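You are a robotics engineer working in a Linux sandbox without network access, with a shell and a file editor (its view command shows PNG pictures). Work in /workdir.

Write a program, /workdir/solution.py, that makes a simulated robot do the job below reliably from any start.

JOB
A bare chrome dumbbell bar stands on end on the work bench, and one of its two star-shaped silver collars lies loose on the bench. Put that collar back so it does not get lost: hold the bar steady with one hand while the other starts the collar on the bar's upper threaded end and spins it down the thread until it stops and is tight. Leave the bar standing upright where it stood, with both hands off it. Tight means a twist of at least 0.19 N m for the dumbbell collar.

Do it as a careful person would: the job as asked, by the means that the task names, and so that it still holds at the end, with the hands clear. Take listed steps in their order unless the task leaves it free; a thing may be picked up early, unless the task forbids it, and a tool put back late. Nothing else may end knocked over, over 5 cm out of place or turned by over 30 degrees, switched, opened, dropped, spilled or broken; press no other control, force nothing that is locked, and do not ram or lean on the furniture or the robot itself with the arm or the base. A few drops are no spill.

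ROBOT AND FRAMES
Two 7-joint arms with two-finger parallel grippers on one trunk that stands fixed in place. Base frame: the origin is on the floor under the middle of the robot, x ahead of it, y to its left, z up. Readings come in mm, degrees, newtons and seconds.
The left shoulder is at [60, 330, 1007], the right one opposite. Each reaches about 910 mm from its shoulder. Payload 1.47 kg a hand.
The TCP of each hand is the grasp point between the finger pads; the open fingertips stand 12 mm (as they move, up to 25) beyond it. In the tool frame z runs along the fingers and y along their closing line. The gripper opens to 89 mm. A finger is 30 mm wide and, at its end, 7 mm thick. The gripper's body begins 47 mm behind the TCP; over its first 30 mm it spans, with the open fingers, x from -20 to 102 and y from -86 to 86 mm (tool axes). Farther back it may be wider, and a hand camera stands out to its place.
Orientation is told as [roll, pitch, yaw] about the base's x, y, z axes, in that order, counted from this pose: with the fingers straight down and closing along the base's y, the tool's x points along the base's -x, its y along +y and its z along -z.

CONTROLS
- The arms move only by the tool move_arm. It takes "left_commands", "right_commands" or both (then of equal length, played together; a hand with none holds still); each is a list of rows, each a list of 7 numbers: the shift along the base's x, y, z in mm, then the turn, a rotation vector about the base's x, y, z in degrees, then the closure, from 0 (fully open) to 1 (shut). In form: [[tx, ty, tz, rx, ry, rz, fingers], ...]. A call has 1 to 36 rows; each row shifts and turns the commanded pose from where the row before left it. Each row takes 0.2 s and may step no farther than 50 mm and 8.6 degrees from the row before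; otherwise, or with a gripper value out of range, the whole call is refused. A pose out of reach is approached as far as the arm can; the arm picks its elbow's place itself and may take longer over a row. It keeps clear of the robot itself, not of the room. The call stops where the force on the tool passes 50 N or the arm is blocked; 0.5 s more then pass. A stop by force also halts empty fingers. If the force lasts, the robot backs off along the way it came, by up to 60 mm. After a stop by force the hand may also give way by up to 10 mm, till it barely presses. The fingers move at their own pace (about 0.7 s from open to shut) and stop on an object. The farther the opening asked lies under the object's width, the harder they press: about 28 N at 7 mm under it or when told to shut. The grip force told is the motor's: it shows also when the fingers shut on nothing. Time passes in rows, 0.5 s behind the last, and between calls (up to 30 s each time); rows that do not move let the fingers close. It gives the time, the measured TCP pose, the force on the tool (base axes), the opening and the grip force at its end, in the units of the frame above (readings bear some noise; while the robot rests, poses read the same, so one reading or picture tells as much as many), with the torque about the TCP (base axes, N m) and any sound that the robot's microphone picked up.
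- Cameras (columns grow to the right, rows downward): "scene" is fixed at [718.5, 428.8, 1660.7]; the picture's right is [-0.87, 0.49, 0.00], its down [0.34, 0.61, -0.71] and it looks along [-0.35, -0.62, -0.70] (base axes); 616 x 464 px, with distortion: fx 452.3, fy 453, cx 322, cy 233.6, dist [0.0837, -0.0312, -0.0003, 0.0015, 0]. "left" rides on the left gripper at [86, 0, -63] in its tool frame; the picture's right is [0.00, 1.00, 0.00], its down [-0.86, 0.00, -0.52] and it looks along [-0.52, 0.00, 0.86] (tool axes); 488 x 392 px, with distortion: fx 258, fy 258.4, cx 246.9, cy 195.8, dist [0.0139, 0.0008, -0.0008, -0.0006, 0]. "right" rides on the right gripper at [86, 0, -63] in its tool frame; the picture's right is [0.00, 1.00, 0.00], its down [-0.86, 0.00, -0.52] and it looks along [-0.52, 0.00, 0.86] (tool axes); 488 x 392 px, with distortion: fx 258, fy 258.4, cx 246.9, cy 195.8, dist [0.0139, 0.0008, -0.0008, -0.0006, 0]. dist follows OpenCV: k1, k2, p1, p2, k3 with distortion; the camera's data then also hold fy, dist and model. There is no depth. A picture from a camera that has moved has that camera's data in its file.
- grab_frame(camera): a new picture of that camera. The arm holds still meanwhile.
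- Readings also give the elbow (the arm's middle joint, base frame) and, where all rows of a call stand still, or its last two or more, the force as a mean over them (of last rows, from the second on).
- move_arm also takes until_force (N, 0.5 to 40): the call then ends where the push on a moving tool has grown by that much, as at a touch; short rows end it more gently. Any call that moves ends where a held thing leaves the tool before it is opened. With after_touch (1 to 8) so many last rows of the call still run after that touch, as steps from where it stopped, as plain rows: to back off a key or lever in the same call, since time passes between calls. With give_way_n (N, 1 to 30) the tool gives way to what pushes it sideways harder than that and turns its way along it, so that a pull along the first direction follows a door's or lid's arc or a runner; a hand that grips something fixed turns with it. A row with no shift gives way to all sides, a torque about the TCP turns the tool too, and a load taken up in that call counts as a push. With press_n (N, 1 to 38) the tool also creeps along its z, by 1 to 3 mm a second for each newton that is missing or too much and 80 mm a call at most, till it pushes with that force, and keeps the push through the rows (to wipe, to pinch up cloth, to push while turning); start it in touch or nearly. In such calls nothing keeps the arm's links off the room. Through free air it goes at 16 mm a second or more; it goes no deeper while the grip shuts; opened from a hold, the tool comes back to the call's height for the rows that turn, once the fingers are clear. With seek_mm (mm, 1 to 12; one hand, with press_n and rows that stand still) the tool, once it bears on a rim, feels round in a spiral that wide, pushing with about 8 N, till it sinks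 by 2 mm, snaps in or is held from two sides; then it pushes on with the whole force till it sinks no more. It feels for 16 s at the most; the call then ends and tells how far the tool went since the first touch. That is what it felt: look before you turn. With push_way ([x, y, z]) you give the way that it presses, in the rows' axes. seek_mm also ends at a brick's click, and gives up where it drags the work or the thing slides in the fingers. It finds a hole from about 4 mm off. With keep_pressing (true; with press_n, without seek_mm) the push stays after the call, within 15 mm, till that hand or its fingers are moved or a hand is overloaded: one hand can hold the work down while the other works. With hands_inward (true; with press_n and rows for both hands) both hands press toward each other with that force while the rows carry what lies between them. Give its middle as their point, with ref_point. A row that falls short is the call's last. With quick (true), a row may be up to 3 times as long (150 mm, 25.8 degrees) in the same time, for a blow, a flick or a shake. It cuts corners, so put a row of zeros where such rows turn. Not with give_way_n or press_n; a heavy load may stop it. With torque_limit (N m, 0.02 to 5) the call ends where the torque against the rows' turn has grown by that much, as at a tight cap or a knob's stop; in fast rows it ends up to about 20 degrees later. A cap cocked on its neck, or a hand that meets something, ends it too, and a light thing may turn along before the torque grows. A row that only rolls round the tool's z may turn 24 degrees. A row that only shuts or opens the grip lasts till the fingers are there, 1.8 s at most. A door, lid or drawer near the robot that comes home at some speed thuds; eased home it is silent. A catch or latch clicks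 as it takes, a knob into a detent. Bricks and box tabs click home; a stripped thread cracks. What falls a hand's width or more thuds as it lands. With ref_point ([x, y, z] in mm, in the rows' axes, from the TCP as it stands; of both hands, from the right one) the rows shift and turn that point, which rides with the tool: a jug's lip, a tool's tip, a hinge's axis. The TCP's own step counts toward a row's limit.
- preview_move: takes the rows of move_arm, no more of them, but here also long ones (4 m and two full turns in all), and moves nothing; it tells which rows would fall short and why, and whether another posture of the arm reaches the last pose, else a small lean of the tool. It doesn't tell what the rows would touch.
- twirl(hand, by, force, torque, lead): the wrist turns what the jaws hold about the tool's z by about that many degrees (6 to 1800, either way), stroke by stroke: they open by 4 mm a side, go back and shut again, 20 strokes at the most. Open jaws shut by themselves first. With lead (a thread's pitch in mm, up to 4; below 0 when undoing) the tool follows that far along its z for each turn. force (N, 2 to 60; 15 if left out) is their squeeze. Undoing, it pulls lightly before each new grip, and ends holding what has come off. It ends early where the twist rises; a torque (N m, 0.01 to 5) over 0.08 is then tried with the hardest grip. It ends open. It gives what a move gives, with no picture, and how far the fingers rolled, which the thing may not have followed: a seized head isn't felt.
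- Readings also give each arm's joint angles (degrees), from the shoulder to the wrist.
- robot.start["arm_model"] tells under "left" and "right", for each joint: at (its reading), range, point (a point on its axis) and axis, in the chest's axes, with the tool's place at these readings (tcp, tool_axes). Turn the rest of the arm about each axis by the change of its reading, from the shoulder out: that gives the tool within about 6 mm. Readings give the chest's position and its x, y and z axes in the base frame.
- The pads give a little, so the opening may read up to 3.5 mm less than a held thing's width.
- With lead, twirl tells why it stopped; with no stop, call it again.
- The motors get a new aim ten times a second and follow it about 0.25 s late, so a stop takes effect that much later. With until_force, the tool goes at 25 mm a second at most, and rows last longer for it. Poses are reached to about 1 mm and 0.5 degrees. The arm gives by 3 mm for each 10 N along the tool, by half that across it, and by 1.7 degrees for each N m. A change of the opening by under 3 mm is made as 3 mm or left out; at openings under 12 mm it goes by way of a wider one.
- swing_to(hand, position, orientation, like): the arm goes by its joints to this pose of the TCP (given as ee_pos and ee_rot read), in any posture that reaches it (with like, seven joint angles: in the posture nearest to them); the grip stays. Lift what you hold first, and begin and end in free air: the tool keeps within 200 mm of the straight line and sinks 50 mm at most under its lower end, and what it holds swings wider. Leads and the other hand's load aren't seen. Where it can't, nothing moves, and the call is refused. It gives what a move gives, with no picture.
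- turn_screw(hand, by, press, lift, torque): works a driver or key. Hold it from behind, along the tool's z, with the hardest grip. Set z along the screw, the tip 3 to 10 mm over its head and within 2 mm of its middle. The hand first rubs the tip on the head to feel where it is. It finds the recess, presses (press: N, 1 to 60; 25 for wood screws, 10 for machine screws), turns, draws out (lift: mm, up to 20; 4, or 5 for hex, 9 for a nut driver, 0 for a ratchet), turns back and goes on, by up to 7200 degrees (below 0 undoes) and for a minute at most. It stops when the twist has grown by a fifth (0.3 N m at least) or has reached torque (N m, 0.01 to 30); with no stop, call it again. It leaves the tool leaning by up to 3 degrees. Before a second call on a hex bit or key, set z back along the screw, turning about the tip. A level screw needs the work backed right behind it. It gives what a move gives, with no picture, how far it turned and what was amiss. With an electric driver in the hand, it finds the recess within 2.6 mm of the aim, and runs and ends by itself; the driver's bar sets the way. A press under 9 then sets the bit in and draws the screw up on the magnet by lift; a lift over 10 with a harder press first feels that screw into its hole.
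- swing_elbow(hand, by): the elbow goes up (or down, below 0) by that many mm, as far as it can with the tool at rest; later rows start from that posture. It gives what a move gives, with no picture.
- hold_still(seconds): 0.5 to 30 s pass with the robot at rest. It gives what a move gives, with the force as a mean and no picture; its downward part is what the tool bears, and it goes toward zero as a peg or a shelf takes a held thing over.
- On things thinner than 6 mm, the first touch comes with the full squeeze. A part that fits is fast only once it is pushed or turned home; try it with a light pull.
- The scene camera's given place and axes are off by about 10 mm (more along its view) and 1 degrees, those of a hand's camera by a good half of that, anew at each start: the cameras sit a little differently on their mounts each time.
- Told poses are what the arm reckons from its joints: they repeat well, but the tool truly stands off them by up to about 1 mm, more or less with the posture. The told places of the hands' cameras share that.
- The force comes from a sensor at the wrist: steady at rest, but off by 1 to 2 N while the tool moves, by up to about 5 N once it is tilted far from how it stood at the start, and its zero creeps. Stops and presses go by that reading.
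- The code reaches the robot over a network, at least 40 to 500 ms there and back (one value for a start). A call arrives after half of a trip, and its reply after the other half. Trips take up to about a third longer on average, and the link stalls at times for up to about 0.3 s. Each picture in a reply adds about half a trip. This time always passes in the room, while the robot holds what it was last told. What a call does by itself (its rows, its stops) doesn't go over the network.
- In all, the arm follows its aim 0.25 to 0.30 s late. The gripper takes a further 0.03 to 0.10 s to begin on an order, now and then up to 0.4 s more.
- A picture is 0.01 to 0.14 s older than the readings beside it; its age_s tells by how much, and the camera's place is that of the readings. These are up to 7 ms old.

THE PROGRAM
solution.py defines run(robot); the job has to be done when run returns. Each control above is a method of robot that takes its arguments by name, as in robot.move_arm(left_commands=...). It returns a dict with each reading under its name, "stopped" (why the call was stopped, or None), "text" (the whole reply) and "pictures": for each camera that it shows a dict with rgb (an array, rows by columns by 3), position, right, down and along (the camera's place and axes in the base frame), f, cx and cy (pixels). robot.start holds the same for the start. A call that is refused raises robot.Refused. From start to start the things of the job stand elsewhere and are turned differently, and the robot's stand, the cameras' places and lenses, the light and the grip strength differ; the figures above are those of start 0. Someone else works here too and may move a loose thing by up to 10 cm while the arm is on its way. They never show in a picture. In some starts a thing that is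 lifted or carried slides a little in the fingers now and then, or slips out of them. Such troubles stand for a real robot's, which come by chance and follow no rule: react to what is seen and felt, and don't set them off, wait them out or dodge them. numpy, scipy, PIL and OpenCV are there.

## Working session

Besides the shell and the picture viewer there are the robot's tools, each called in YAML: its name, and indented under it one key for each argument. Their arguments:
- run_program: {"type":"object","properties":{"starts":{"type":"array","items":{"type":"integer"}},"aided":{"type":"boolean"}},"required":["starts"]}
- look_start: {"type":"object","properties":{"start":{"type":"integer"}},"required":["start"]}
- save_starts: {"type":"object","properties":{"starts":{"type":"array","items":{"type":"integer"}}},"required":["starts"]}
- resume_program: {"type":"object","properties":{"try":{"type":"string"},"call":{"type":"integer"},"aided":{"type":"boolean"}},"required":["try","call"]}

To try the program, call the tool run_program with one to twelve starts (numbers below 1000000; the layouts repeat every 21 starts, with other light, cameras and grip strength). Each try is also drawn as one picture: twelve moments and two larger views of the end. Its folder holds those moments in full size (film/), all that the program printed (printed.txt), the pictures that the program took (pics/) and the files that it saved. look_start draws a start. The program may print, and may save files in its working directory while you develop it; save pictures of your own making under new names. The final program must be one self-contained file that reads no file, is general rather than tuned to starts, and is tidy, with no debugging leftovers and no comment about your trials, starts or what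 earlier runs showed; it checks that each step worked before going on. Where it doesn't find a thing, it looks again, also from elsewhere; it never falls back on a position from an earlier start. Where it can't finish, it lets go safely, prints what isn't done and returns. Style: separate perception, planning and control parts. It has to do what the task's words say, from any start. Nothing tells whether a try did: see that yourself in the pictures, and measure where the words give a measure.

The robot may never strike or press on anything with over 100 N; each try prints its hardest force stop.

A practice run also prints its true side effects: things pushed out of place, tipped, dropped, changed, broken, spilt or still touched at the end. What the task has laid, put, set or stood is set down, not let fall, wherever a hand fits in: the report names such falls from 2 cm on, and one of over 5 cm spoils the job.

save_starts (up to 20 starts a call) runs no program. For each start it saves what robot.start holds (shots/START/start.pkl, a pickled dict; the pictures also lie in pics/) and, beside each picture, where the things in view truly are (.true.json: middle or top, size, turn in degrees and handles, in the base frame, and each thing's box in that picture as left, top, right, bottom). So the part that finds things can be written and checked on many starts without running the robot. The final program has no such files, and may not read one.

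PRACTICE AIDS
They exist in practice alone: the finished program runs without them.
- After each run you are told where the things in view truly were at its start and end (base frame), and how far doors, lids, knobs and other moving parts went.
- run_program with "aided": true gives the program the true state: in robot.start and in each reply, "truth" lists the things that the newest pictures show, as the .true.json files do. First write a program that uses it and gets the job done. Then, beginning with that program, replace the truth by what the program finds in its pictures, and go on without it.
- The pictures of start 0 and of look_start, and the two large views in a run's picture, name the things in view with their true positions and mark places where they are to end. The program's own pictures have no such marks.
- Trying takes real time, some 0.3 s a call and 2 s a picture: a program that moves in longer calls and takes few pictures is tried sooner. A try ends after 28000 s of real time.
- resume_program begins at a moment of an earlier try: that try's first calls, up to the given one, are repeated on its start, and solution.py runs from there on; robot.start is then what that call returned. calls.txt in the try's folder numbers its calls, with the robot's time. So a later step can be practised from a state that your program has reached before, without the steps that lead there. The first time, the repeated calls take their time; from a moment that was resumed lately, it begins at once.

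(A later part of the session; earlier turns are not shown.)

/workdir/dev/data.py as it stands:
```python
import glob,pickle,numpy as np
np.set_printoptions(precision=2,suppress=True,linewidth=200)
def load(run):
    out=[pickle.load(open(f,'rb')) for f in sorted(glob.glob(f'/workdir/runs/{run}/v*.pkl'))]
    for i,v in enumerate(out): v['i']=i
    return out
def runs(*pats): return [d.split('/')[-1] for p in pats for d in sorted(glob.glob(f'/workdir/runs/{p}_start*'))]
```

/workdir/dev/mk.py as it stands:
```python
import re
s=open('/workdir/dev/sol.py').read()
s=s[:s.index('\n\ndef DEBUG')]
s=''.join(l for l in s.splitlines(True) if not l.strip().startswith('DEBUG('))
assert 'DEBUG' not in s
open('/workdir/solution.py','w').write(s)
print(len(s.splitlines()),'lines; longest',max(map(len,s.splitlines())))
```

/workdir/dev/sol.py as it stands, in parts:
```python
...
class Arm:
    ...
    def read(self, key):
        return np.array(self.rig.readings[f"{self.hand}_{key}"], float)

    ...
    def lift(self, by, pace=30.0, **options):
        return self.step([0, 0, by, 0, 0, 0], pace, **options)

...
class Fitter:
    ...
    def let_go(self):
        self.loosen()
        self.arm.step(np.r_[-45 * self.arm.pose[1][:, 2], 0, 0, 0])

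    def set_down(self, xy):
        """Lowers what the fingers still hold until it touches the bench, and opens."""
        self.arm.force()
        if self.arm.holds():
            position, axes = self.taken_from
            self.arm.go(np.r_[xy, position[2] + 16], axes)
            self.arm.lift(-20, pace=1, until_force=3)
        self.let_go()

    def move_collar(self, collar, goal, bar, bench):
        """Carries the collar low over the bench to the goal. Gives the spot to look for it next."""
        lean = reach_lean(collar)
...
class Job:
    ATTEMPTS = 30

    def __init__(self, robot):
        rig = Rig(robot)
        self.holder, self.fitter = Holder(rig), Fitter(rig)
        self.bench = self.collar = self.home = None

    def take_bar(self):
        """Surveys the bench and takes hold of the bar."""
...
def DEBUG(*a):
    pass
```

run_program:
  starts: [34,21,38]
  aided: true

```text
start 34: the program ran to its end; ended at 747 s after 373 calls; force stops 0; side effects: none; picture: runs/042_start34/film.png
truly, at the start (base frame, mm): lower dumbbell middle [628.0, -250.0, 940.0], turned -86.0 degrees
truly, at the end (base frame, mm): lower dumbbell middle [730.0, -223.0, 940.0], turned -89.0 degrees; dumbbell collar middle [730.0, -223.0, 830.0], turned -89.0 degrees; duster middle [944.0, -335.0, 761.0], its own corners [[833.0, -455.0, 761.0], [1049.0, -449.0, 763.0], [1046.0, -231.0, 764.0], [831.0, -235.0, 762.0]], 100% lying open; dumbbell collar middle [720.0, 50.0, 769.0], turned 0.0 degrees
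truly, parts that move: backup disc case lid turns from 0 (shut) to 170 (open) degrees: -0 at the start, -0 to -0 on the way, -0 at the end; mix disc case lid turns from 0 (shut) to 170 (open) degrees: -0 at the start, -0 to -0 on the way, -0 at the end; desk fan vanes turns from 0 (shut) to 180 (open) degrees: -0 at the start, -0 to -0 on the way, -0 at the end; desk fan speed dial turns from 0 (shut) to 120 (open) degrees: 0 at the start, 0 to 0 on the way, 0 at the end; kitchen scale tare button slides from 0 (shut) to 2 (open) mm: -0 at the start, -0 to -0 on the way, -0 at the end
[615. 264.] way along 0.9 along [2, 2, 2, 2, 2, 3, 0, 0, 0] across [1, 1, 1, 1, 1, 2, 0, 0, 0] off 1.3
[ 761. -217.] way along -0.4 along [1, 1, 1, 1, 0, 0, 0] across [-1, -1, -1, -2, 0, 0, 0] off -0.6
[604. 142.] way along 0.8 along [1, 1, 1, 1, 1, 0, 0, 0] across [0, 0, 0, 0, 2, 0, 0, 0] off -1.4
[ 711. -144.] way along -0.6 along [0, 1, 1, 0, 0, 0, 0] across [-1, -1, -1, -1, 0, 0, 0] off -2.6
[653. 254.] way along 0.9 along [1, 1, 1, 1, 0, 0, 0] across [-1, -1, -1, 2, 0, 0, 0] off -5.0
[ 617. -288.] way along -0.9 along [-1, -1, 0, 0, 0, 0] across [0, 0, 0, 0, 0, 0] off -3.1
[677. 240.] way along 0.9 along [2, 3, 3, 2, 2, 0, 0, 0] across [0, 1, 1, 1, 2, 0, 0, 0] off -6.6
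[ 615. -204.] way along -1.0 along [0, 0, 1, 0, 0, 0] across [-1, -1, 1, 0, 0, 0] off -6.7
[628. 120.] way along 1.0 along [1, 1, 1, 0, 0, 0] across [0, 0, 1, 0, 0, 0] off -8.3
[ 736. -216.] way along -0.5 along [0, 1, 1, 1, 0, 0, 0] across [0, -1, -1, 1, 0, 0, 0] off -9.2

start 21: the program ran to its end; ended at 769 s after 375 calls; force stops 0; side effects: none; picture: runs/042_start21/film.png
truly, at the start (base frame, mm): lower dumbbell middle [540.0, -277.0, 940.0], turned -178.0 degrees
truly, at the end (base frame, mm): lower dumbbell middle [573.0, -428.0, 940.0], turned 156.0 degrees; dumbbell collar middle [573.0, -428.0, 830.0], turned 156.0 degrees; mug middle [850.0, -690.0, 807.0], turned -90.0 degrees; rechargeable cell middle [879.0, -561.0, 767.0], turned -55.0 degrees
truly, parts that move: backup disc case lid turns from 0 (shut) to 170 (open) degrees: -0 at the start, -0 to -0 on the way, -0 at the end; mix disc case lid turns from 0 (shut) to 170 (open) degrees: -0 at the start, -0 to -0 on the way, -0 at the end; kitchen scale tare button slides from 0 (shut) to 2 (open) mm: -0 at the start, -0 to -0 on the way, -0 at the end; desk fan speed dial turns from 0 (shut) to 120 (open) degrees: 0 at the start, 0 to 0 on the way, 0 at the end
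[628. 144.] way along 1.0 along [2, 2, 2, 1, 0, 0, 0] across [0, 0, 0, 0, 0, 0, 0] off -0.5
[ 604. -227.] way along -0.9 along [0, 0, -1, 0, 0, 0] across [-1, -1, 0, 0, 0, 0] off -1.1
[593. 265.] way along 1.0 along [1, 1, 1, 1, 1, 1, 0, 0, 0] across [-1, -1, -1, -1, -1, 0, 0, 0, 0] off -3.9
[676. -71.] way along -0.5 along [1, 1, 1, 0, 0, 0, 0] across [0, 0, 0, 1, 0, 0, 0] off -5.0
[605. 239.] way along 1.0 along [1, 1, 1, 1, 0, 0, 0] across [0, 0, 0, -1, 0, 0, 0] off -6.4
[ 618. -361.] way along -0.8 along [0, 0, 0, 0, 0, 0] across [0, 0, 0, 0, 0, 0] off -6.2
[579. 265.] way along 1.0 along [1, 2, 1, 1, 2, 2, 0, 0, 0] across [-1, -1, -1, -1, -1, 1, 0, 0, 0] off -8.4
[712. -71.] way along -0.1 along [0, 1, 0, 0, 0, 0, 0] across [0, 0, -1, 1, 0, 0, 0] off -8.9
[593. 180.] way along 1.0 along [1, 1, 1, 1, 0, 0, 0] across [-1, 0, 0, 0, 0, 0, 0] off -10.8
[ 580. -421.] way along -0.8 along [-1, 0, 0, 0, 0, 0] across [-2, -1, -1, 0, 0, 0] off -9.4

start 38: the program ran to its end; ended at 789 s after 387 calls; force stops 0; side effects: none; picture: runs/042_start38/film.png
truly, at the start (base frame, mm): lower dumbbell middle [591.0, -111.0, 940.0], turned -33.0 degrees
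truly, at the end (base frame, mm): lower dumbbell middle [578.0, -66.0, 940.0], turned -27.0 degrees; dumbbell collar middle [578.0, -66.0, 830.0], turned -27.0 degrees; dumbbell collar middle [620.0, 50.0, 769.0], turned 0.0 degrees; duster middle [844.0, -335.0, 761.0], its own corners [[733.0, -455.0, 761.0], [949.0, -449.0, 763.0], [946.0, -231.0, 764.0], [731.0, -235.0, 762.0]], 100% lying open; backup disc case lid middle [780.0, 110.0, 770.0], turned to -0.0 degrees (shut 0.0, open 170.0)
truly, parts that move: backup disc case lid turns from 0 (shut) to 170 (open) degrees: -0 at the start, -0 to -0 on the way, -0 at the end; mix disc case lid turns from 0 (shut) to 170 (open) degrees: -0 at the start, -0 to -0 on the way, -0 at the end; kitchen scale tare button slides from 0 (shut) to 2 (open) mm: -0 at the start, -0 to -0 on the way, -0 at the end; desk fan vanes turns from 0 (shut) to 180 (open) degrees: -0 at the start, -0 to -0 on the way, -0 at the end; desk fan speed dial turns from 0 (shut) to 120 (open) degrees: 0 at the start, 0 to 0 on the way, 0 at the end
[557. 300.] way along 1.0 along [1, 1, 1, 1, 0, 0, 0] across [0, -1, 0, 1, 0, 0, 0] off -1.2
[723. -11.] way along 0.6 along [1, 1, 1, 1, 0, 0, 0] across [-2, -2, -2, -3, 0, 0, 0] off -1.5
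[593. 240.] way along 0.8 along [0, 1, 1, 1, 0, 0, 0] across [0, 0, 0, 1, 0, 0, 0] off -2.5
[ 737. -156.] way along -0.6 along [1, 1, 1, 1, 0, 0, 0] across [-1, -1, -1, 1, 0, 0, 0] off -4.3
[628. 217.] way along 0.6 along [0, 1, 0, 1, 0, 0, 0] across [-1, -1, -1, 1, 0, 0, 0] off -5.2
[ 581. -119.] way along -0.9 along [-1, -1, -1, 0, 0, 0] across [-1, -1, -2, 0, 0, 0] off -4.4
[521. 348.] way along 1.0 along [1, 1, 2, 1, 0, 0, 0] across [0, 0, 0, 1, 0, 0, 0] off -6.6
[593. -48.] way along -0.7 along [0, 0, 0, 0, 0, 0, 0] across [-1, -1, -1, 1, 0, 0, 0] off -6.3
[567. 335.] way along 1.0 along [1, 0, 0, 0, 0, 0, 0] across [0, 0, 0, 2, 0, 0, 0] off -7.7
[581. -60.] way along -0.9 along [-1, -1, -1, 0, 0, 0, 0] across [-1, -1, -1, 0, 0, 0, 0] off -6.6
```

```bash
cd /workdir/dev; python mk.py; cd ..; python -c "import solution; print('ok')"; python -m pyflakes solution.py 2>&1 | head; cp solution.py dev/sol_v2.py
```

```text
1132 lines; longest 119
ok
python3.13: No module named pyflakes
```

run_program:
  starts: [200,201,202,203,204,205,206,207,208,209,210,211]

```text
start 200: the program ran to its end; ended at 575 s after 301 calls; force stops 0; side effects: none; picture: runs/043_start200/film.png
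truly, at the start (base frame, mm): lower dumbbell middle [824.0, -136.0, 940.0], turned 98.0 degrees
truly, at the end (base frame, mm): lower dumbbell middle [821.0, -137.0, 940.0], turned 87.0 degrees; dumbbell collar middle [821.0, -137.0, 1050.0], turned -65.0 degrees; dumbbell collar middle [821.0, -137.0, 830.0], turned 87.0 degrees; duster middle [844.0, -285.0, 761.0], its own corners [[733.0, -405.0, 761.0], [949.0, -399.0, 763.0], [946.0, -181.0, 764.0], [731.0, -185.0, 762.0]], 100% lying open; rechargeable cell middle [900.0, -483.0, 767.0], turned 12.0 degrees; rubber stamp middle [950.0, 0.0, 799.0], turned -90.0 degrees; desk fan vanes middle [1093.0, -170.0, 1025.0], turned to -0.0 degrees (shut 0.0, open 180.0); desk fan speed dial middle [1065.0, -170.0, 807.0], turned to 0.0 degrees (shut 0.0, open 120.0); coiled white lead connector middle [895.0, -565.0, 764.0], turned 180.0 degrees; mug middle [800.0, -640.0, 807.0], turned -90.0 degrees; desk fan middle [1135.0, -170.0, 959.0], turned -90.0 degrees
truly, parts that move: desk fan vanes turns from 0 (shut) to 180 (open) degrees: -0 at the start, -0 to -0 on the way, -0 at the end; desk fan speed dial turns from 0 (shut) to 120 (open) degrees: 0 at the start, 0 to 0 on the way, 0 at the end; backup disc case lid turns from 0 (shut) to 170 (open) degrees: -0 at the start, -0 to -0 on the way, -0 at the end; spray bottle trigger turns from 0 (shut) to 20 (open) degrees: -0 at the start, -0 to -0 on the way, -0 at the end; mix disc case lid turns from 0 (shut) to 170 (open) degrees: -0 at the start, -0 to -0 on the way, -0 at the end; kitchen scale tare button slides from 0 (shut) to 2 (open) mm: -0 at the start, -0 to -0 on the way, -0 at the end
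The collar went 78 mm down the thread and holds against 0.39 N m.
The bar stands 5 mm from where it stood.

start 201: the program ran to its end; ended at 600 s after 308 calls; force stops 0; side effects: none; picture: runs/043_start201/film.png
truly, at the start (base frame, mm): lower dumbbell middle [809.0, -51.0, 940.0], turned 153.0 degrees
truly, at the end (base frame, mm): lower dumbbell middle [806.0, -56.0, 940.0], turned 153.0 degrees; dumbbell collar middle [806.0, -56.0, 1050.0], turned -44.0 degrees; dumbbell collar middle [806.0, -56.0, 830.0], turned 153.0 degrees; duster middle [944.0, -235.0, 761.0], its own corners [[833.0, -355.0, 761.0], [1049.0, -349.0, 763.0], [1046.0, -131.0, 764.0], [831.0, -135.0, 762.0]], 100% lying open; rechargeable cell middle [929.0, -461.0, 767.0], turned -55.0 degrees; rubber stamp middle [1050.0, 50.0, 799.0], turned -90.0 degrees
truly, parts that move: backup disc case lid turns from 0 (shut) to 170 (open) degrees: -0 at the start, -0 to -0 on the way, -0 at the end; desk fan vanes turns from 0 (shut) to 180 (open) degrees: -0 at the start, -0 to -0 on the way, -0 at the end; desk fan speed dial turns from 0 (shut) to 120 (open) degrees: 0 at the start, 0 to 0 on the way, 0 at the end; mix disc case lid turns from 0 (shut) to 170 (open) degrees: -0 at the start, -0 to -0 on the way, -0 at the end; kitchen scale tare button slides from 0 (shut) to 2 (open) mm: -0 at the start, -0 to -0 on the way, -0 at the end
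The collar went 78 mm down the thread and holds against 0.32 N m.
The bar stands 5 mm from where it stood.

start 202: the program ran to its end; ended at 675 s after 367 calls; force stops 0; side effects: none; picture: runs/043_start202/film.png
truly, at the start (base frame, mm): lower dumbbell middle [628.0, -250.0, 940.0], turned -86.0 degrees
truly, at the end (base frame, mm): lower dumbbell middle [622.0, -259.0, 940.0], turned -86.0 degrees; dumbbell collar middle [622.0, -259.0, 1050.0], turned -43.0 degrees; dumbbell collar middle [622.0, -259.0, 830.0], turned -86.0 degrees
truly, parts that move: backup disc case lid turns from 0 (shut) to 170 (open) degrees: -0 at the start, -0 to -0 on the way, -0 at the end; mix disc case lid turns from 0 (shut) to 170 (open) degrees: -0 at the start, -0 to -0 on the way, -0 at the end; kitchen scale tare button slides from 0 (shut) to 2 (open) mm: -0 at the start, -0 to -0 on the way, -0 at the end
The collar went 78 mm down the thread and holds against 0.30 N m.
The bar stands 10 mm from where it stood.

start 203: the program ran to its end; ended at 635 s after 291 calls; force stops 0; side effects: none; picture: runs/043_start203/film.png
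truly, at the start (base frame, mm): lower dumbbell middle [666.0, -194.0, 940.0], turned -51.0 degrees
truly, at the end (base frame, mm): lower dumbbell middle [665.0, -195.0, 940.0], turned -47.0 degrees; dumbbell collar middle [665.0, -195.0, 1050.0], turned -36.0 degrees; dumbbell collar middle [665.0, -195.0, 830.0], turned -47.0 degrees; duster middle [894.0, -285.0, 761.0], its own corners [[783.0, -405.0, 761.0], [999.0, -399.0, 763.0], [996.0, -181.0, 764.0], [781.0, -185.0, 762.0]], 100% lying open; rechargeable cell middle [879.0, -511.0, 767.0], turned -55.0 degrees; mug middle [850.0, -640.0, 807.0], turned -90.0 degrees; rechargeable cell middle [950.0, -483.0, 767.0], turned 12.0 degrees
truly, parts that move: backup disc case lid turns from 0 (shut) to 170 (open) degrees: -0 at the start, -0 to -0 on the way, -0 at the end; mix disc case lid turns from 0 (shut) to 170 (open) degrees: -0 at the start, -0 to -0 on the way, -0 at the end; kitchen scale tare button slides from 0 (shut) to 2 (open) mm: -0 at the start, -0 to -0 on the way, -0 at the end
The collar went 78 mm down the thread and holds against 0.35 N m.
The bar stands 2 mm from where it stood.

start 204: the program ran to its end; ended at 605 s after 296 calls; force stops 0; side effects: none; picture: runs/043_start204/film.png
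truly, at the start (base frame, mm): lower dumbbell middle [616.0, -28.0, 940.0], turned 72.0 degrees
truly, at the end (base frame, mm): lower dumbbell middle [615.0, -28.0, 940.0], turned 57.0 degrees; dumbbell collar middle [615.0, -28.0, 1050.0], turned -54.0 degrees; dumbbell collar middle [615.0, -28.0, 830.0], turned 57.0 degrees; duster middle [844.0, -285.0, 761.0], its own corners [[733.0, -405.0, 761.0], [949.0, -399.0, 763.0], [946.0, -181.0, 764.0], [731.0, -185.0, 762.0]], 100% lying open; backup disc case lid middle [780.0, 160.0, 770.0], turned to -0.0 degrees (shut 0.0, open 170.0)
truly, parts that move: backup disc case lid turns from 0 (shut) to 170 (open) degrees: -0 at the start, -0 to -0 on the way, -0 at the end; mix disc case lid turns from 0 (shut) to 170 (open) degrees: -0 at the start, -0 to -0 on the way, -0 at the end; kitchen scale tare button slides from 0 (shut) to 2 (open) mm: -0 at the start, -0 to -0 on the way, -0 at the end
The collar went 78 mm down the thread and holds against 0.35 N m.
The bar stands 2 mm from where it stood.

start 205: the program ran to its end; ended at 580 s after 299 calls; force stops 0; side effects: none; picture: runs/043_start205/film.png
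truly, at the start (base frame, mm): lower dumbbell middle [710.0, -98.0, 940.0], turned 130.0 degrees
truly, at the end (base frame, mm): lower dumbbell middle [706.0, -101.0, 940.0], turned 134.0 degrees; dumbbell collar middle [706.0, -101.0, 1050.0], turned -28.0 degrees; dumbbell collar middle [706.0, -101.0, 830.0], turned 134.0 degrees; duster middle [944.0, -235.0, 761.0], its own corners [[833.0, -355.0, 761.0], [1049.0, -349.0, 763.0], [1046.0, -131.0, 764.0], [831.0, -135.0, 762.0]], 100% lying open
truly, parts that move: backup disc case lid turns from 0 (shut) to 170 (open) degrees: -0 at the start, -0 to -0 on the way, -0 at the end; mix disc case lid turns from 0 (shut) to 170 (open) degrees: -0 at the start, -0 to -0 on the way, -0 at the end; kitchen scale tare button slides from 0 (shut) to 2 (open) mm: -0 at the start, -0 to -0 on the way, -0 at the end
The collar went 78 mm down the thread and holds against 0.51 N m.
The bar stands 5 mm from where it stood.

start 206: the program ran to its end; ended at 639 s after 346 calls; force stops 0; side effects: none; picture: runs/043_start206/film.png
truly, at the start (base frame, mm): lower dumbbell middle [591.0, -111.0, 940.0], turned -33.0 degrees
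truly, at the end (base frame, mm): lower dumbbell middle [592.0, -111.0, 940.0], turned -30.0 degrees; dumbbell collar middle [592.0, -111.0, 1050.0], turned -21.0 degrees; dumbbell collar middle [592.0, -111.0, 830.0], turned -30.0 degrees; duster middle [844.0, -335.0, 761.0], its own corners [[733.0, -455.0, 761.0], [949.0, -449.0, 763.0], [946.0, -231.0, 764.0], [731.0, -235.0, 762.0]], 100% lying open
truly, parts that move: backup disc case lid turns from 0 (shut) to 170 (open) degrees: -0 at the start, -0 to -0 on the way, -0 at the end; mix disc case lid turns from 0 (shut) to 170 (open) degrees: -0 at the start, -0 to -0 on the way, -0 at the end; kitchen scale tare button slides from 0 (shut) to 2 (open) mm: -0 at the start, -0 to -0 on the way, -0 at the end
The collar went 78 mm down the thread and holds against 0.29 N m.
The bar stands 7 mm from where it stood.

start 207: the program ran to its end; ended at 644 s after 306 calls; force stops 0; side effects: none; picture: runs/043_start207/film.png
truly, at the start (base frame, mm): lower dumbbell middle [784.0, -79.0, 940.0], turned 9.0 degrees
truly, at the end (base frame, mm): lower dumbbell middle [782.0, -77.0, 940.0], turned 6.0 degrees; dumbbell collar middle [782.0, -77.0, 1050.0], turned -45.0 degrees; dumbbell collar middle [782.0, -77.0, 830.0], turned 6.0 degrees; duster middle [894.0, -285.0, 761.0], its own corners [[783.0, -405.0, 761.0], [999.0, -399.0, 763.0], [996.0, -181.0, 764.0], [781.0, -185.0, 762.0]], 100% lying open; rubber stamp middle [1000.0, 0.0, 799.0], turned -90.0 degrees; backup disc case lid middle [830.0, 160.0, 770.0], turned to -0.0 degrees (shut 0.0, open 170.0); backup disc case middle [836.0, 160.0, 764.0], turned -90.0 degrees
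truly, parts that move: backup disc case lid turns from 0 (shut) to 170 (open) degrees: -0 at the start, -0 to -0 on the way, -0 at the end; desk fan vanes turns from 0 (shut) to 180 (open) degrees: -0 at the start, -0 to -0 on the way, -0 at the end; desk fan speed dial turns from 0 (shut) to 120 (open) degrees: 0 at the start, 0 to 0 on the way, 0 at the end; mix disc case lid turns from 0 (shut) to 170 (open) degrees: -0 at the start, -0 to -0 on the way, -0 at the end; kitchen scale tare button slides from 0 (shut) to 2 (open) mm: -0 at the start, -0 to -0 on the way, -0 at the end
The collar went 78 mm down the thread and holds against 0.33 N m.
The bar stands 3 mm from where it stood.

start 208: the program ran to its end; ended at 927 s after 425 calls; force stops 0; side effects: none; picture: runs/043_start208/film.png
truly, at the start (base frame, mm): lower dumbbell middle [554.0, 69.0, 940.0], turned 155.0 degrees
truly, at the end (base frame, mm): lower dumbbell middle [553.0, 69.0, 940.0], turned 158.0 degrees; dumbbell collar middle [553.0, 69.0, 1050.0], turned -12.0 degrees; dumbbell collar middle [553.0, 69.0, 830.0], turned 158.0 degrees; duster middle [894.0, -235.0, 761.0], its own corners [[783.0, -355.0, 761.0], [999.0, -349.0, 763.0], [996.0, -131.0, 764.0], [781.0, -135.0, 762.0]], 100% lying open
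truly, parts that move: backup disc case lid turns from 0 (shut) to 170 (open) degrees: -0 at the start, -0 to -0 on the way, -0 at the end; mix disc case lid turns from 0 (shut) to 170 (open) degrees: -0 at the start, -0 to -0 on the way, -0 at the end; kitchen scale tare button slides from 0 (shut) to 2 (open) mm: -0 at the start, -0 to -0 on the way, -0 at the end
The collar went 78 mm down the thread and holds against 0.31 N m.
The bar stands 1 mm from where it stood.

start 209: the program ran to its end; ended at 636 s after 315 calls; force stops 0; side effects: none; picture: runs/043_start209/film.png
truly, at the start (base frame, mm): lower dumbbell middle [570.0, -36.0, 940.0], turned 116.0 degrees
truly, at the end (base frame, mm): lower dumbbell middle [569.0, -38.0, 940.0], turned 123.0 degrees; dumbbell collar middle [569.0, -38.0, 1050.0], turned -9.0 degrees; dumbbell collar middle [569.0, -38.0, 830.0], turned 123.0 degrees
truly, parts that move: backup disc case lid turns from 0 (shut) to 170 (open) degrees: -0 at the start, -0 to -0 on the way, -0 at the end; mix disc case lid turns from 0 (shut) to 170 (open) degrees: -0 at the start, -0 to -0 on the way, -0 at the end; kitchen scale tare button slides from 0 (shut) to 2 (open) mm: -0 at the start, -0 to -0 on the way, -0 at the end
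The collar went 78 mm down the thread and holds against 0.32 N m.
The bar stands 2 mm from where it stood.

start 210: the program ran to its end; ended at 1319 s after 734 calls; force stops 0; side effects: none; picture: runs/043_start210/film.png
truly, at the start (base frame, mm): lower dumbbell middle [540.0, -277.0, 940.0], turned -178.0 degrees
truly, at the end (base frame, mm): lower dumbbell middle [537.0, -280.0, 940.0], turned 177.0 degrees; dumbbell collar middle [537.0, -280.0, 1050.0], turned -41.0 degrees; dumbbell collar middle [537.0, -280.0, 830.0], turned 177.0 degrees
truly, parts that move: backup disc case lid turns from 0 (shut) to 170 (open) degrees: -0 at the start, -0 to -0 on the way, -0 at the end; mix disc case lid turns from 0 (shut) to 170 (open) degrees: -0 at the start, -0 to -0 on the way, -0 at the end; kitchen scale tare button slides from 0 (shut) to 2 (open) mm: -0 at the start, -0 to -0 on the way, -0 at the end
The collar went 78 mm down the thread and holds against 0.30 N m.
The bar stands 5 mm from where it stood.

start 211: the program ran to its end; ended at 591 s after 318 calls; force stops 0; side effects: none; picture: runs/043_start211/film.png
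truly, at the start (base frame, mm): lower dumbbell middle [883.0, -73.0, 940.0], turned 0.0 degrees
truly, at the end (base frame, mm): lower dumbbell middle [881.0, -75.0, 940.0], turned -11.0 degrees; dumbbell collar middle [881.0, -75.0, 1050.0], turned -66.0 degrees; dumbbell collar middle [881.0, -75.0, 830.0], turned -11.0 degrees; duster middle [894.0, -235.0, 761.0], its own corners [[783.0, -355.0, 761.0], [999.0, -349.0, 763.0], [996.0, -131.0, 764.0], [781.0, -135.0, 762.0]], 100% lying open; rubber stamp middle [1000.0, 50.0, 799.0], turned -90.0 degrees; desk fan vanes middle [1143.0, -120.0, 1025.0], turned to -0.0 degrees (shut 0.0, open 180.0); desk fan speed dial middle [1115.0, -120.0, 807.0], turned to 0.0 degrees (shut 0.0, open 120.0); backup disc case lid middle [830.0, 210.0, 770.0], turned to -0.0 degrees (shut 0.0, open 170.0); backup disc case middle [836.0, 210.0, 764.0], turned -90.0 degrees; desk fan middle [1185.0, -120.0, 959.0], turned -90.0 degrees
truly, parts that move: desk fan vanes turns from 0 (shut) to 180 (open) degrees: -0 at the start, -0 to -0 on the way, -0 at the end; desk fan speed dial turns from 0 (shut) to 120 (open) degrees: 0 at the start, 0 to 0 on the way, 0 at the end; backup disc case lid turns from 0 (shut) to 170 (open) degrees: -0 at the start, -0 to -0 on the way, -0 at the end; spray bottle trigger turns from 0 (shut) to 20 (open) degrees: -0 at the start, -0 to -0 on the way, -0 at the end; mix disc case lid turns from 0 (shut) to 170 (open) degrees: -0 at the start, -0 to -0 on the way, -0 at the end; kitchen scale tare button slides from 0 (shut) to 2 (open) mm: -0 at the start, -0 to -0 on the way, -0 at the end
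The collar went 78 mm down the thread and holds against 0.25 N m.
The bar stands 3 mm from where it stood.
```

View /workdir/runs/043_start210/film.png

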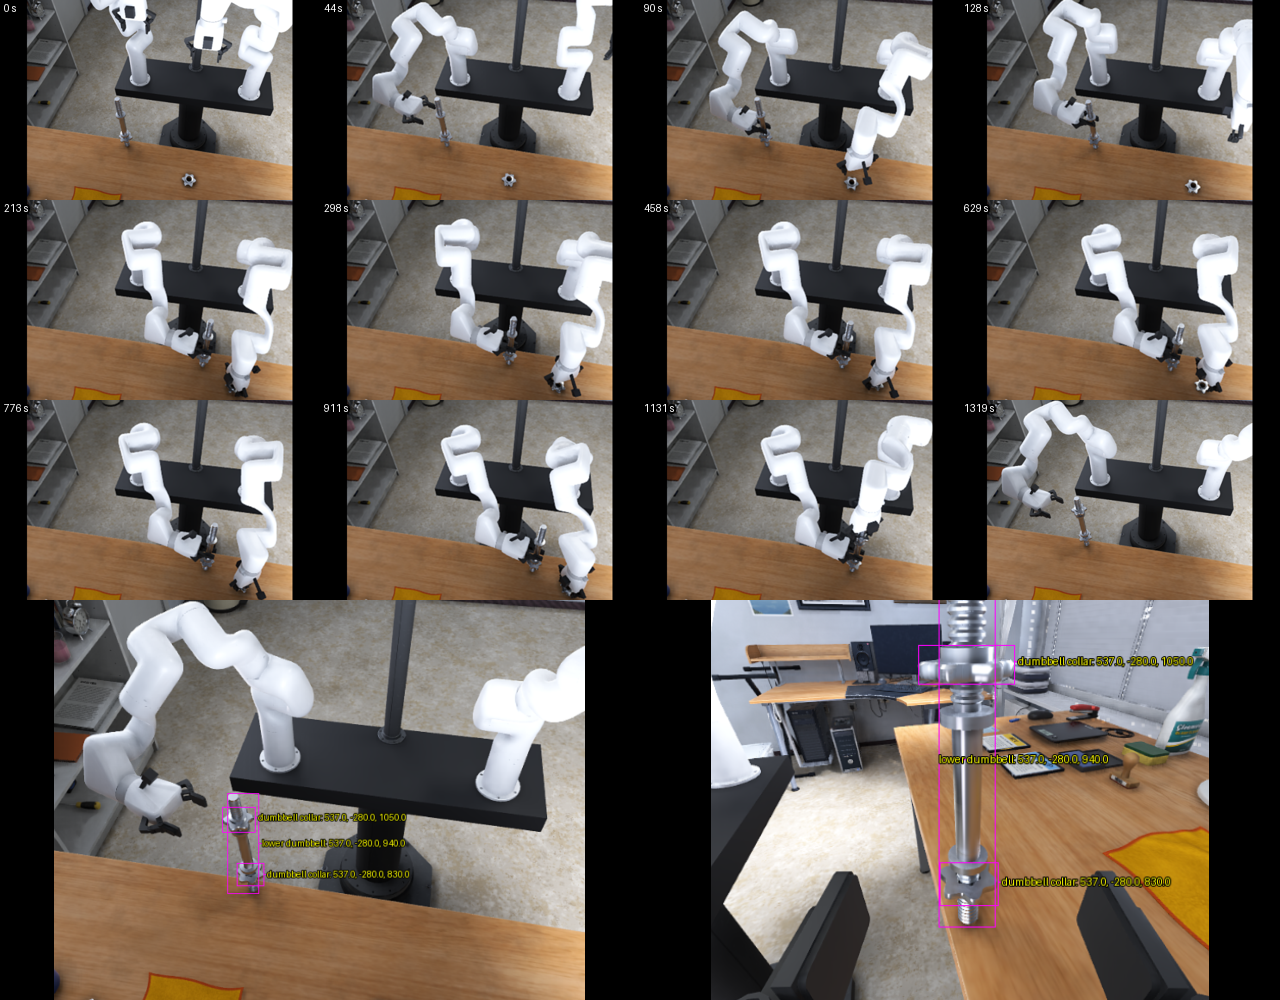

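```bash
cd /workdir/runs; ls 043_start210; head -5 043_start210/calls.txt | cut -c1-300; for d in 043_*; do echo $d $(grep -ci 'held thing\|left the tool\|slip' $d/calls.txt) $(grep -ci thud $d/calls.txt); done; cut -d' ' -f2- 043_start210/calls.txt | sed 's/[0-9.-]\+//g' | sort | uniq -c | sort -rn | head -20 | cut -c1-200
```

```text
calls.txt
film
film.png
pics
printed.txt
solution.py
1 6.1 s move_arm
2 7.0 s move_arm
3 7.1 s grab_frame
4 9.5 s move_arm
5 9.7 s grab_frame
043_start200 0 0
043_start201 0 0
043_start202 0 0
043_start203 0 0
043_start204 0 0
043_start205 0 0
043_start206 0 0
043_start207 0 0
043_start208 0 0
043_start209 0 0
043_start210 0 0
043_start211 0 0
    578  s move_arm
    103  s hold_still
     53  s grab_frame
```

```bash
cd /workdir/dev; python sm.py 030 035 036 037 | sed 's/slides.*|/|/' | cut -c1-330
```

```text
030_start10 rounds 2 | tip pull11 .17 .26 .26 .26 .39
030_start11 rounds 1 | tip pull13 .19 .19 .22 .22 .22 .44
030_start13 rounds 13 | slip@43>41mm/0 slip@42>23mm/0 tip slip@171>1mm/0 slip@134>1mm/0 slip@151>2mm/0 tip slip@230>31mm/90 slip@136>1mm/0 slip@230>1mm/0 slip@230>3mm/0 pull11 .18 .22 .22 .22 .23 .23 .23 .23 .35
030_start14 rounds 2 | tip pull11 .14 .19 .29 .31
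030_start15 rounds 1 | tip pull10 .15 .24 .24 .24 .24
030_start16 rounds 2 | tip pull11 .24 .26 .31
030_start17 rounds 2 | tip pull11 .18 .24 .24 .24 .45
030_start18 rounds 4 | slip@43>27mm/0 tip slip@179>87mm/0 pull10 .18 .22 .25 .27 .35
030_start20 rounds 4 | tip slip@134>16mm/0 slip@157>13mm/0 pull10 .25 .3 .3 .38
030_start7 rounds 1 | tip pull11 .29 .29 .29 .29 .29
035_start110 rounds 2 | tip pull10 .17 .22 .23 .3
035_start21 rounds 2 | tip pull14 .19 .21 .23 .23 .37
035_start22 rounds 2 | tip pull11 .15 .21 .21 .21 .21 .21 .36
035_start23 rounds 8 | slip@44>25mm/0 slip@41>71mm/0 tip slip@143>10mm/0 slip@148>2mm/0 slip@400>4mm/0 tip pull11 .19 .19 .23 .23 .25
035_start24 rounds 15 | tip slip@134>2mm/0 slip@365>47mm/180 tip slip@141>9mm/0 slip@135>1mm/0 slip@165>1mm/1 slip@353>24mm/0 tip slip@323>23mm/0 tip slip@151>3mm/1 pull11 .21 .28 .28 .31
035_start25 rounds 2 | tip pull11 .14 .22 .29 .29 .33
035_start27 rounds 4 | tip slip@400>26mm/0 tip pull12 .2 .23 .23 .26 .36
035_start28 rounds 1 | tip pull11 .11 .13 .23 .23 .29
036_start25 rounds 5 | tip pull7 .24 .24 .29 .3 .3
036_start28 rounds 8 | tip tip slip@384>14mm/0 tip slip@400>13mm/0 tip pull10 .14 .21 .26 .26 .26
036_start30 rounds 10 | tip pull0 pull0 pull-0 pull0 pull0 pull0 pull0 slip@66>11mm/0 tip slip@188>117mm/180 tip slip@171>102mm/1 pull11 .2 .24 .31
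036_start31 rounds 5 | tip pull0 pull-0 pull-0 pull11 .18 .25 .25 .25 .4
037_start32 rounds 3 | tip slip@134>4mm/0 slip@126>2mm/1 pull10 .11 .2 .2 .2 .23 .34
037_start34 rounds 2 | 
037_start38 rounds 2 | tip pull10 .19 .24 .24 .24 .34
```

```bash
cd /workdir/dev; python - <<'EOF'
s=open('sol.py').read()
old='''            self.arm.lift(-20, pace=1, until_force=3)
        self.let_go()
'''
new='''            self.arm.lift(-20, pace=1, until_force=3)
        else:
            print("The collar slipped from the fingers.")
        self.let_go()
'''
assert s.count(old)==1
s=s.replace(old,new).replace('    ATTEMPTS = 30','    ATTEMPTS = 50')
open('sol.py','w').write(s)
EOF
python mk.py; cd ..; cp solution.py dev/sol_v3.py; python - <<'EOF'
import ast,re
s=open('/workdir/solution.py').read()
t=ast.parse(s)
names=[n.name for n in ast.walk(t) if isinstance(n,(ast.FunctionDef,ast.ClassDef))]
names+=[x.id for n in ast.walk(t) if isinstance(n,ast.Assign) for x in n.targets if isinstance(x,ast.Name) and x.id.isupper()]
print('unused:',[n for n in names if len(re.findall(r'\b'+n+r'\b',s))<2])
print([l for l in s.splitlines() if re.search(r'open\(|pickle|truth|DEBUG|import',l)])
EOF
```

```text
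1134 lines; longest 119
unused: ['run']
['import cv2', 'import numpy as np', 'from numpy.linalg import norm', 'from scipy.optimize import least_squares', 'from scipy.spatial.transform import Rotation']
```

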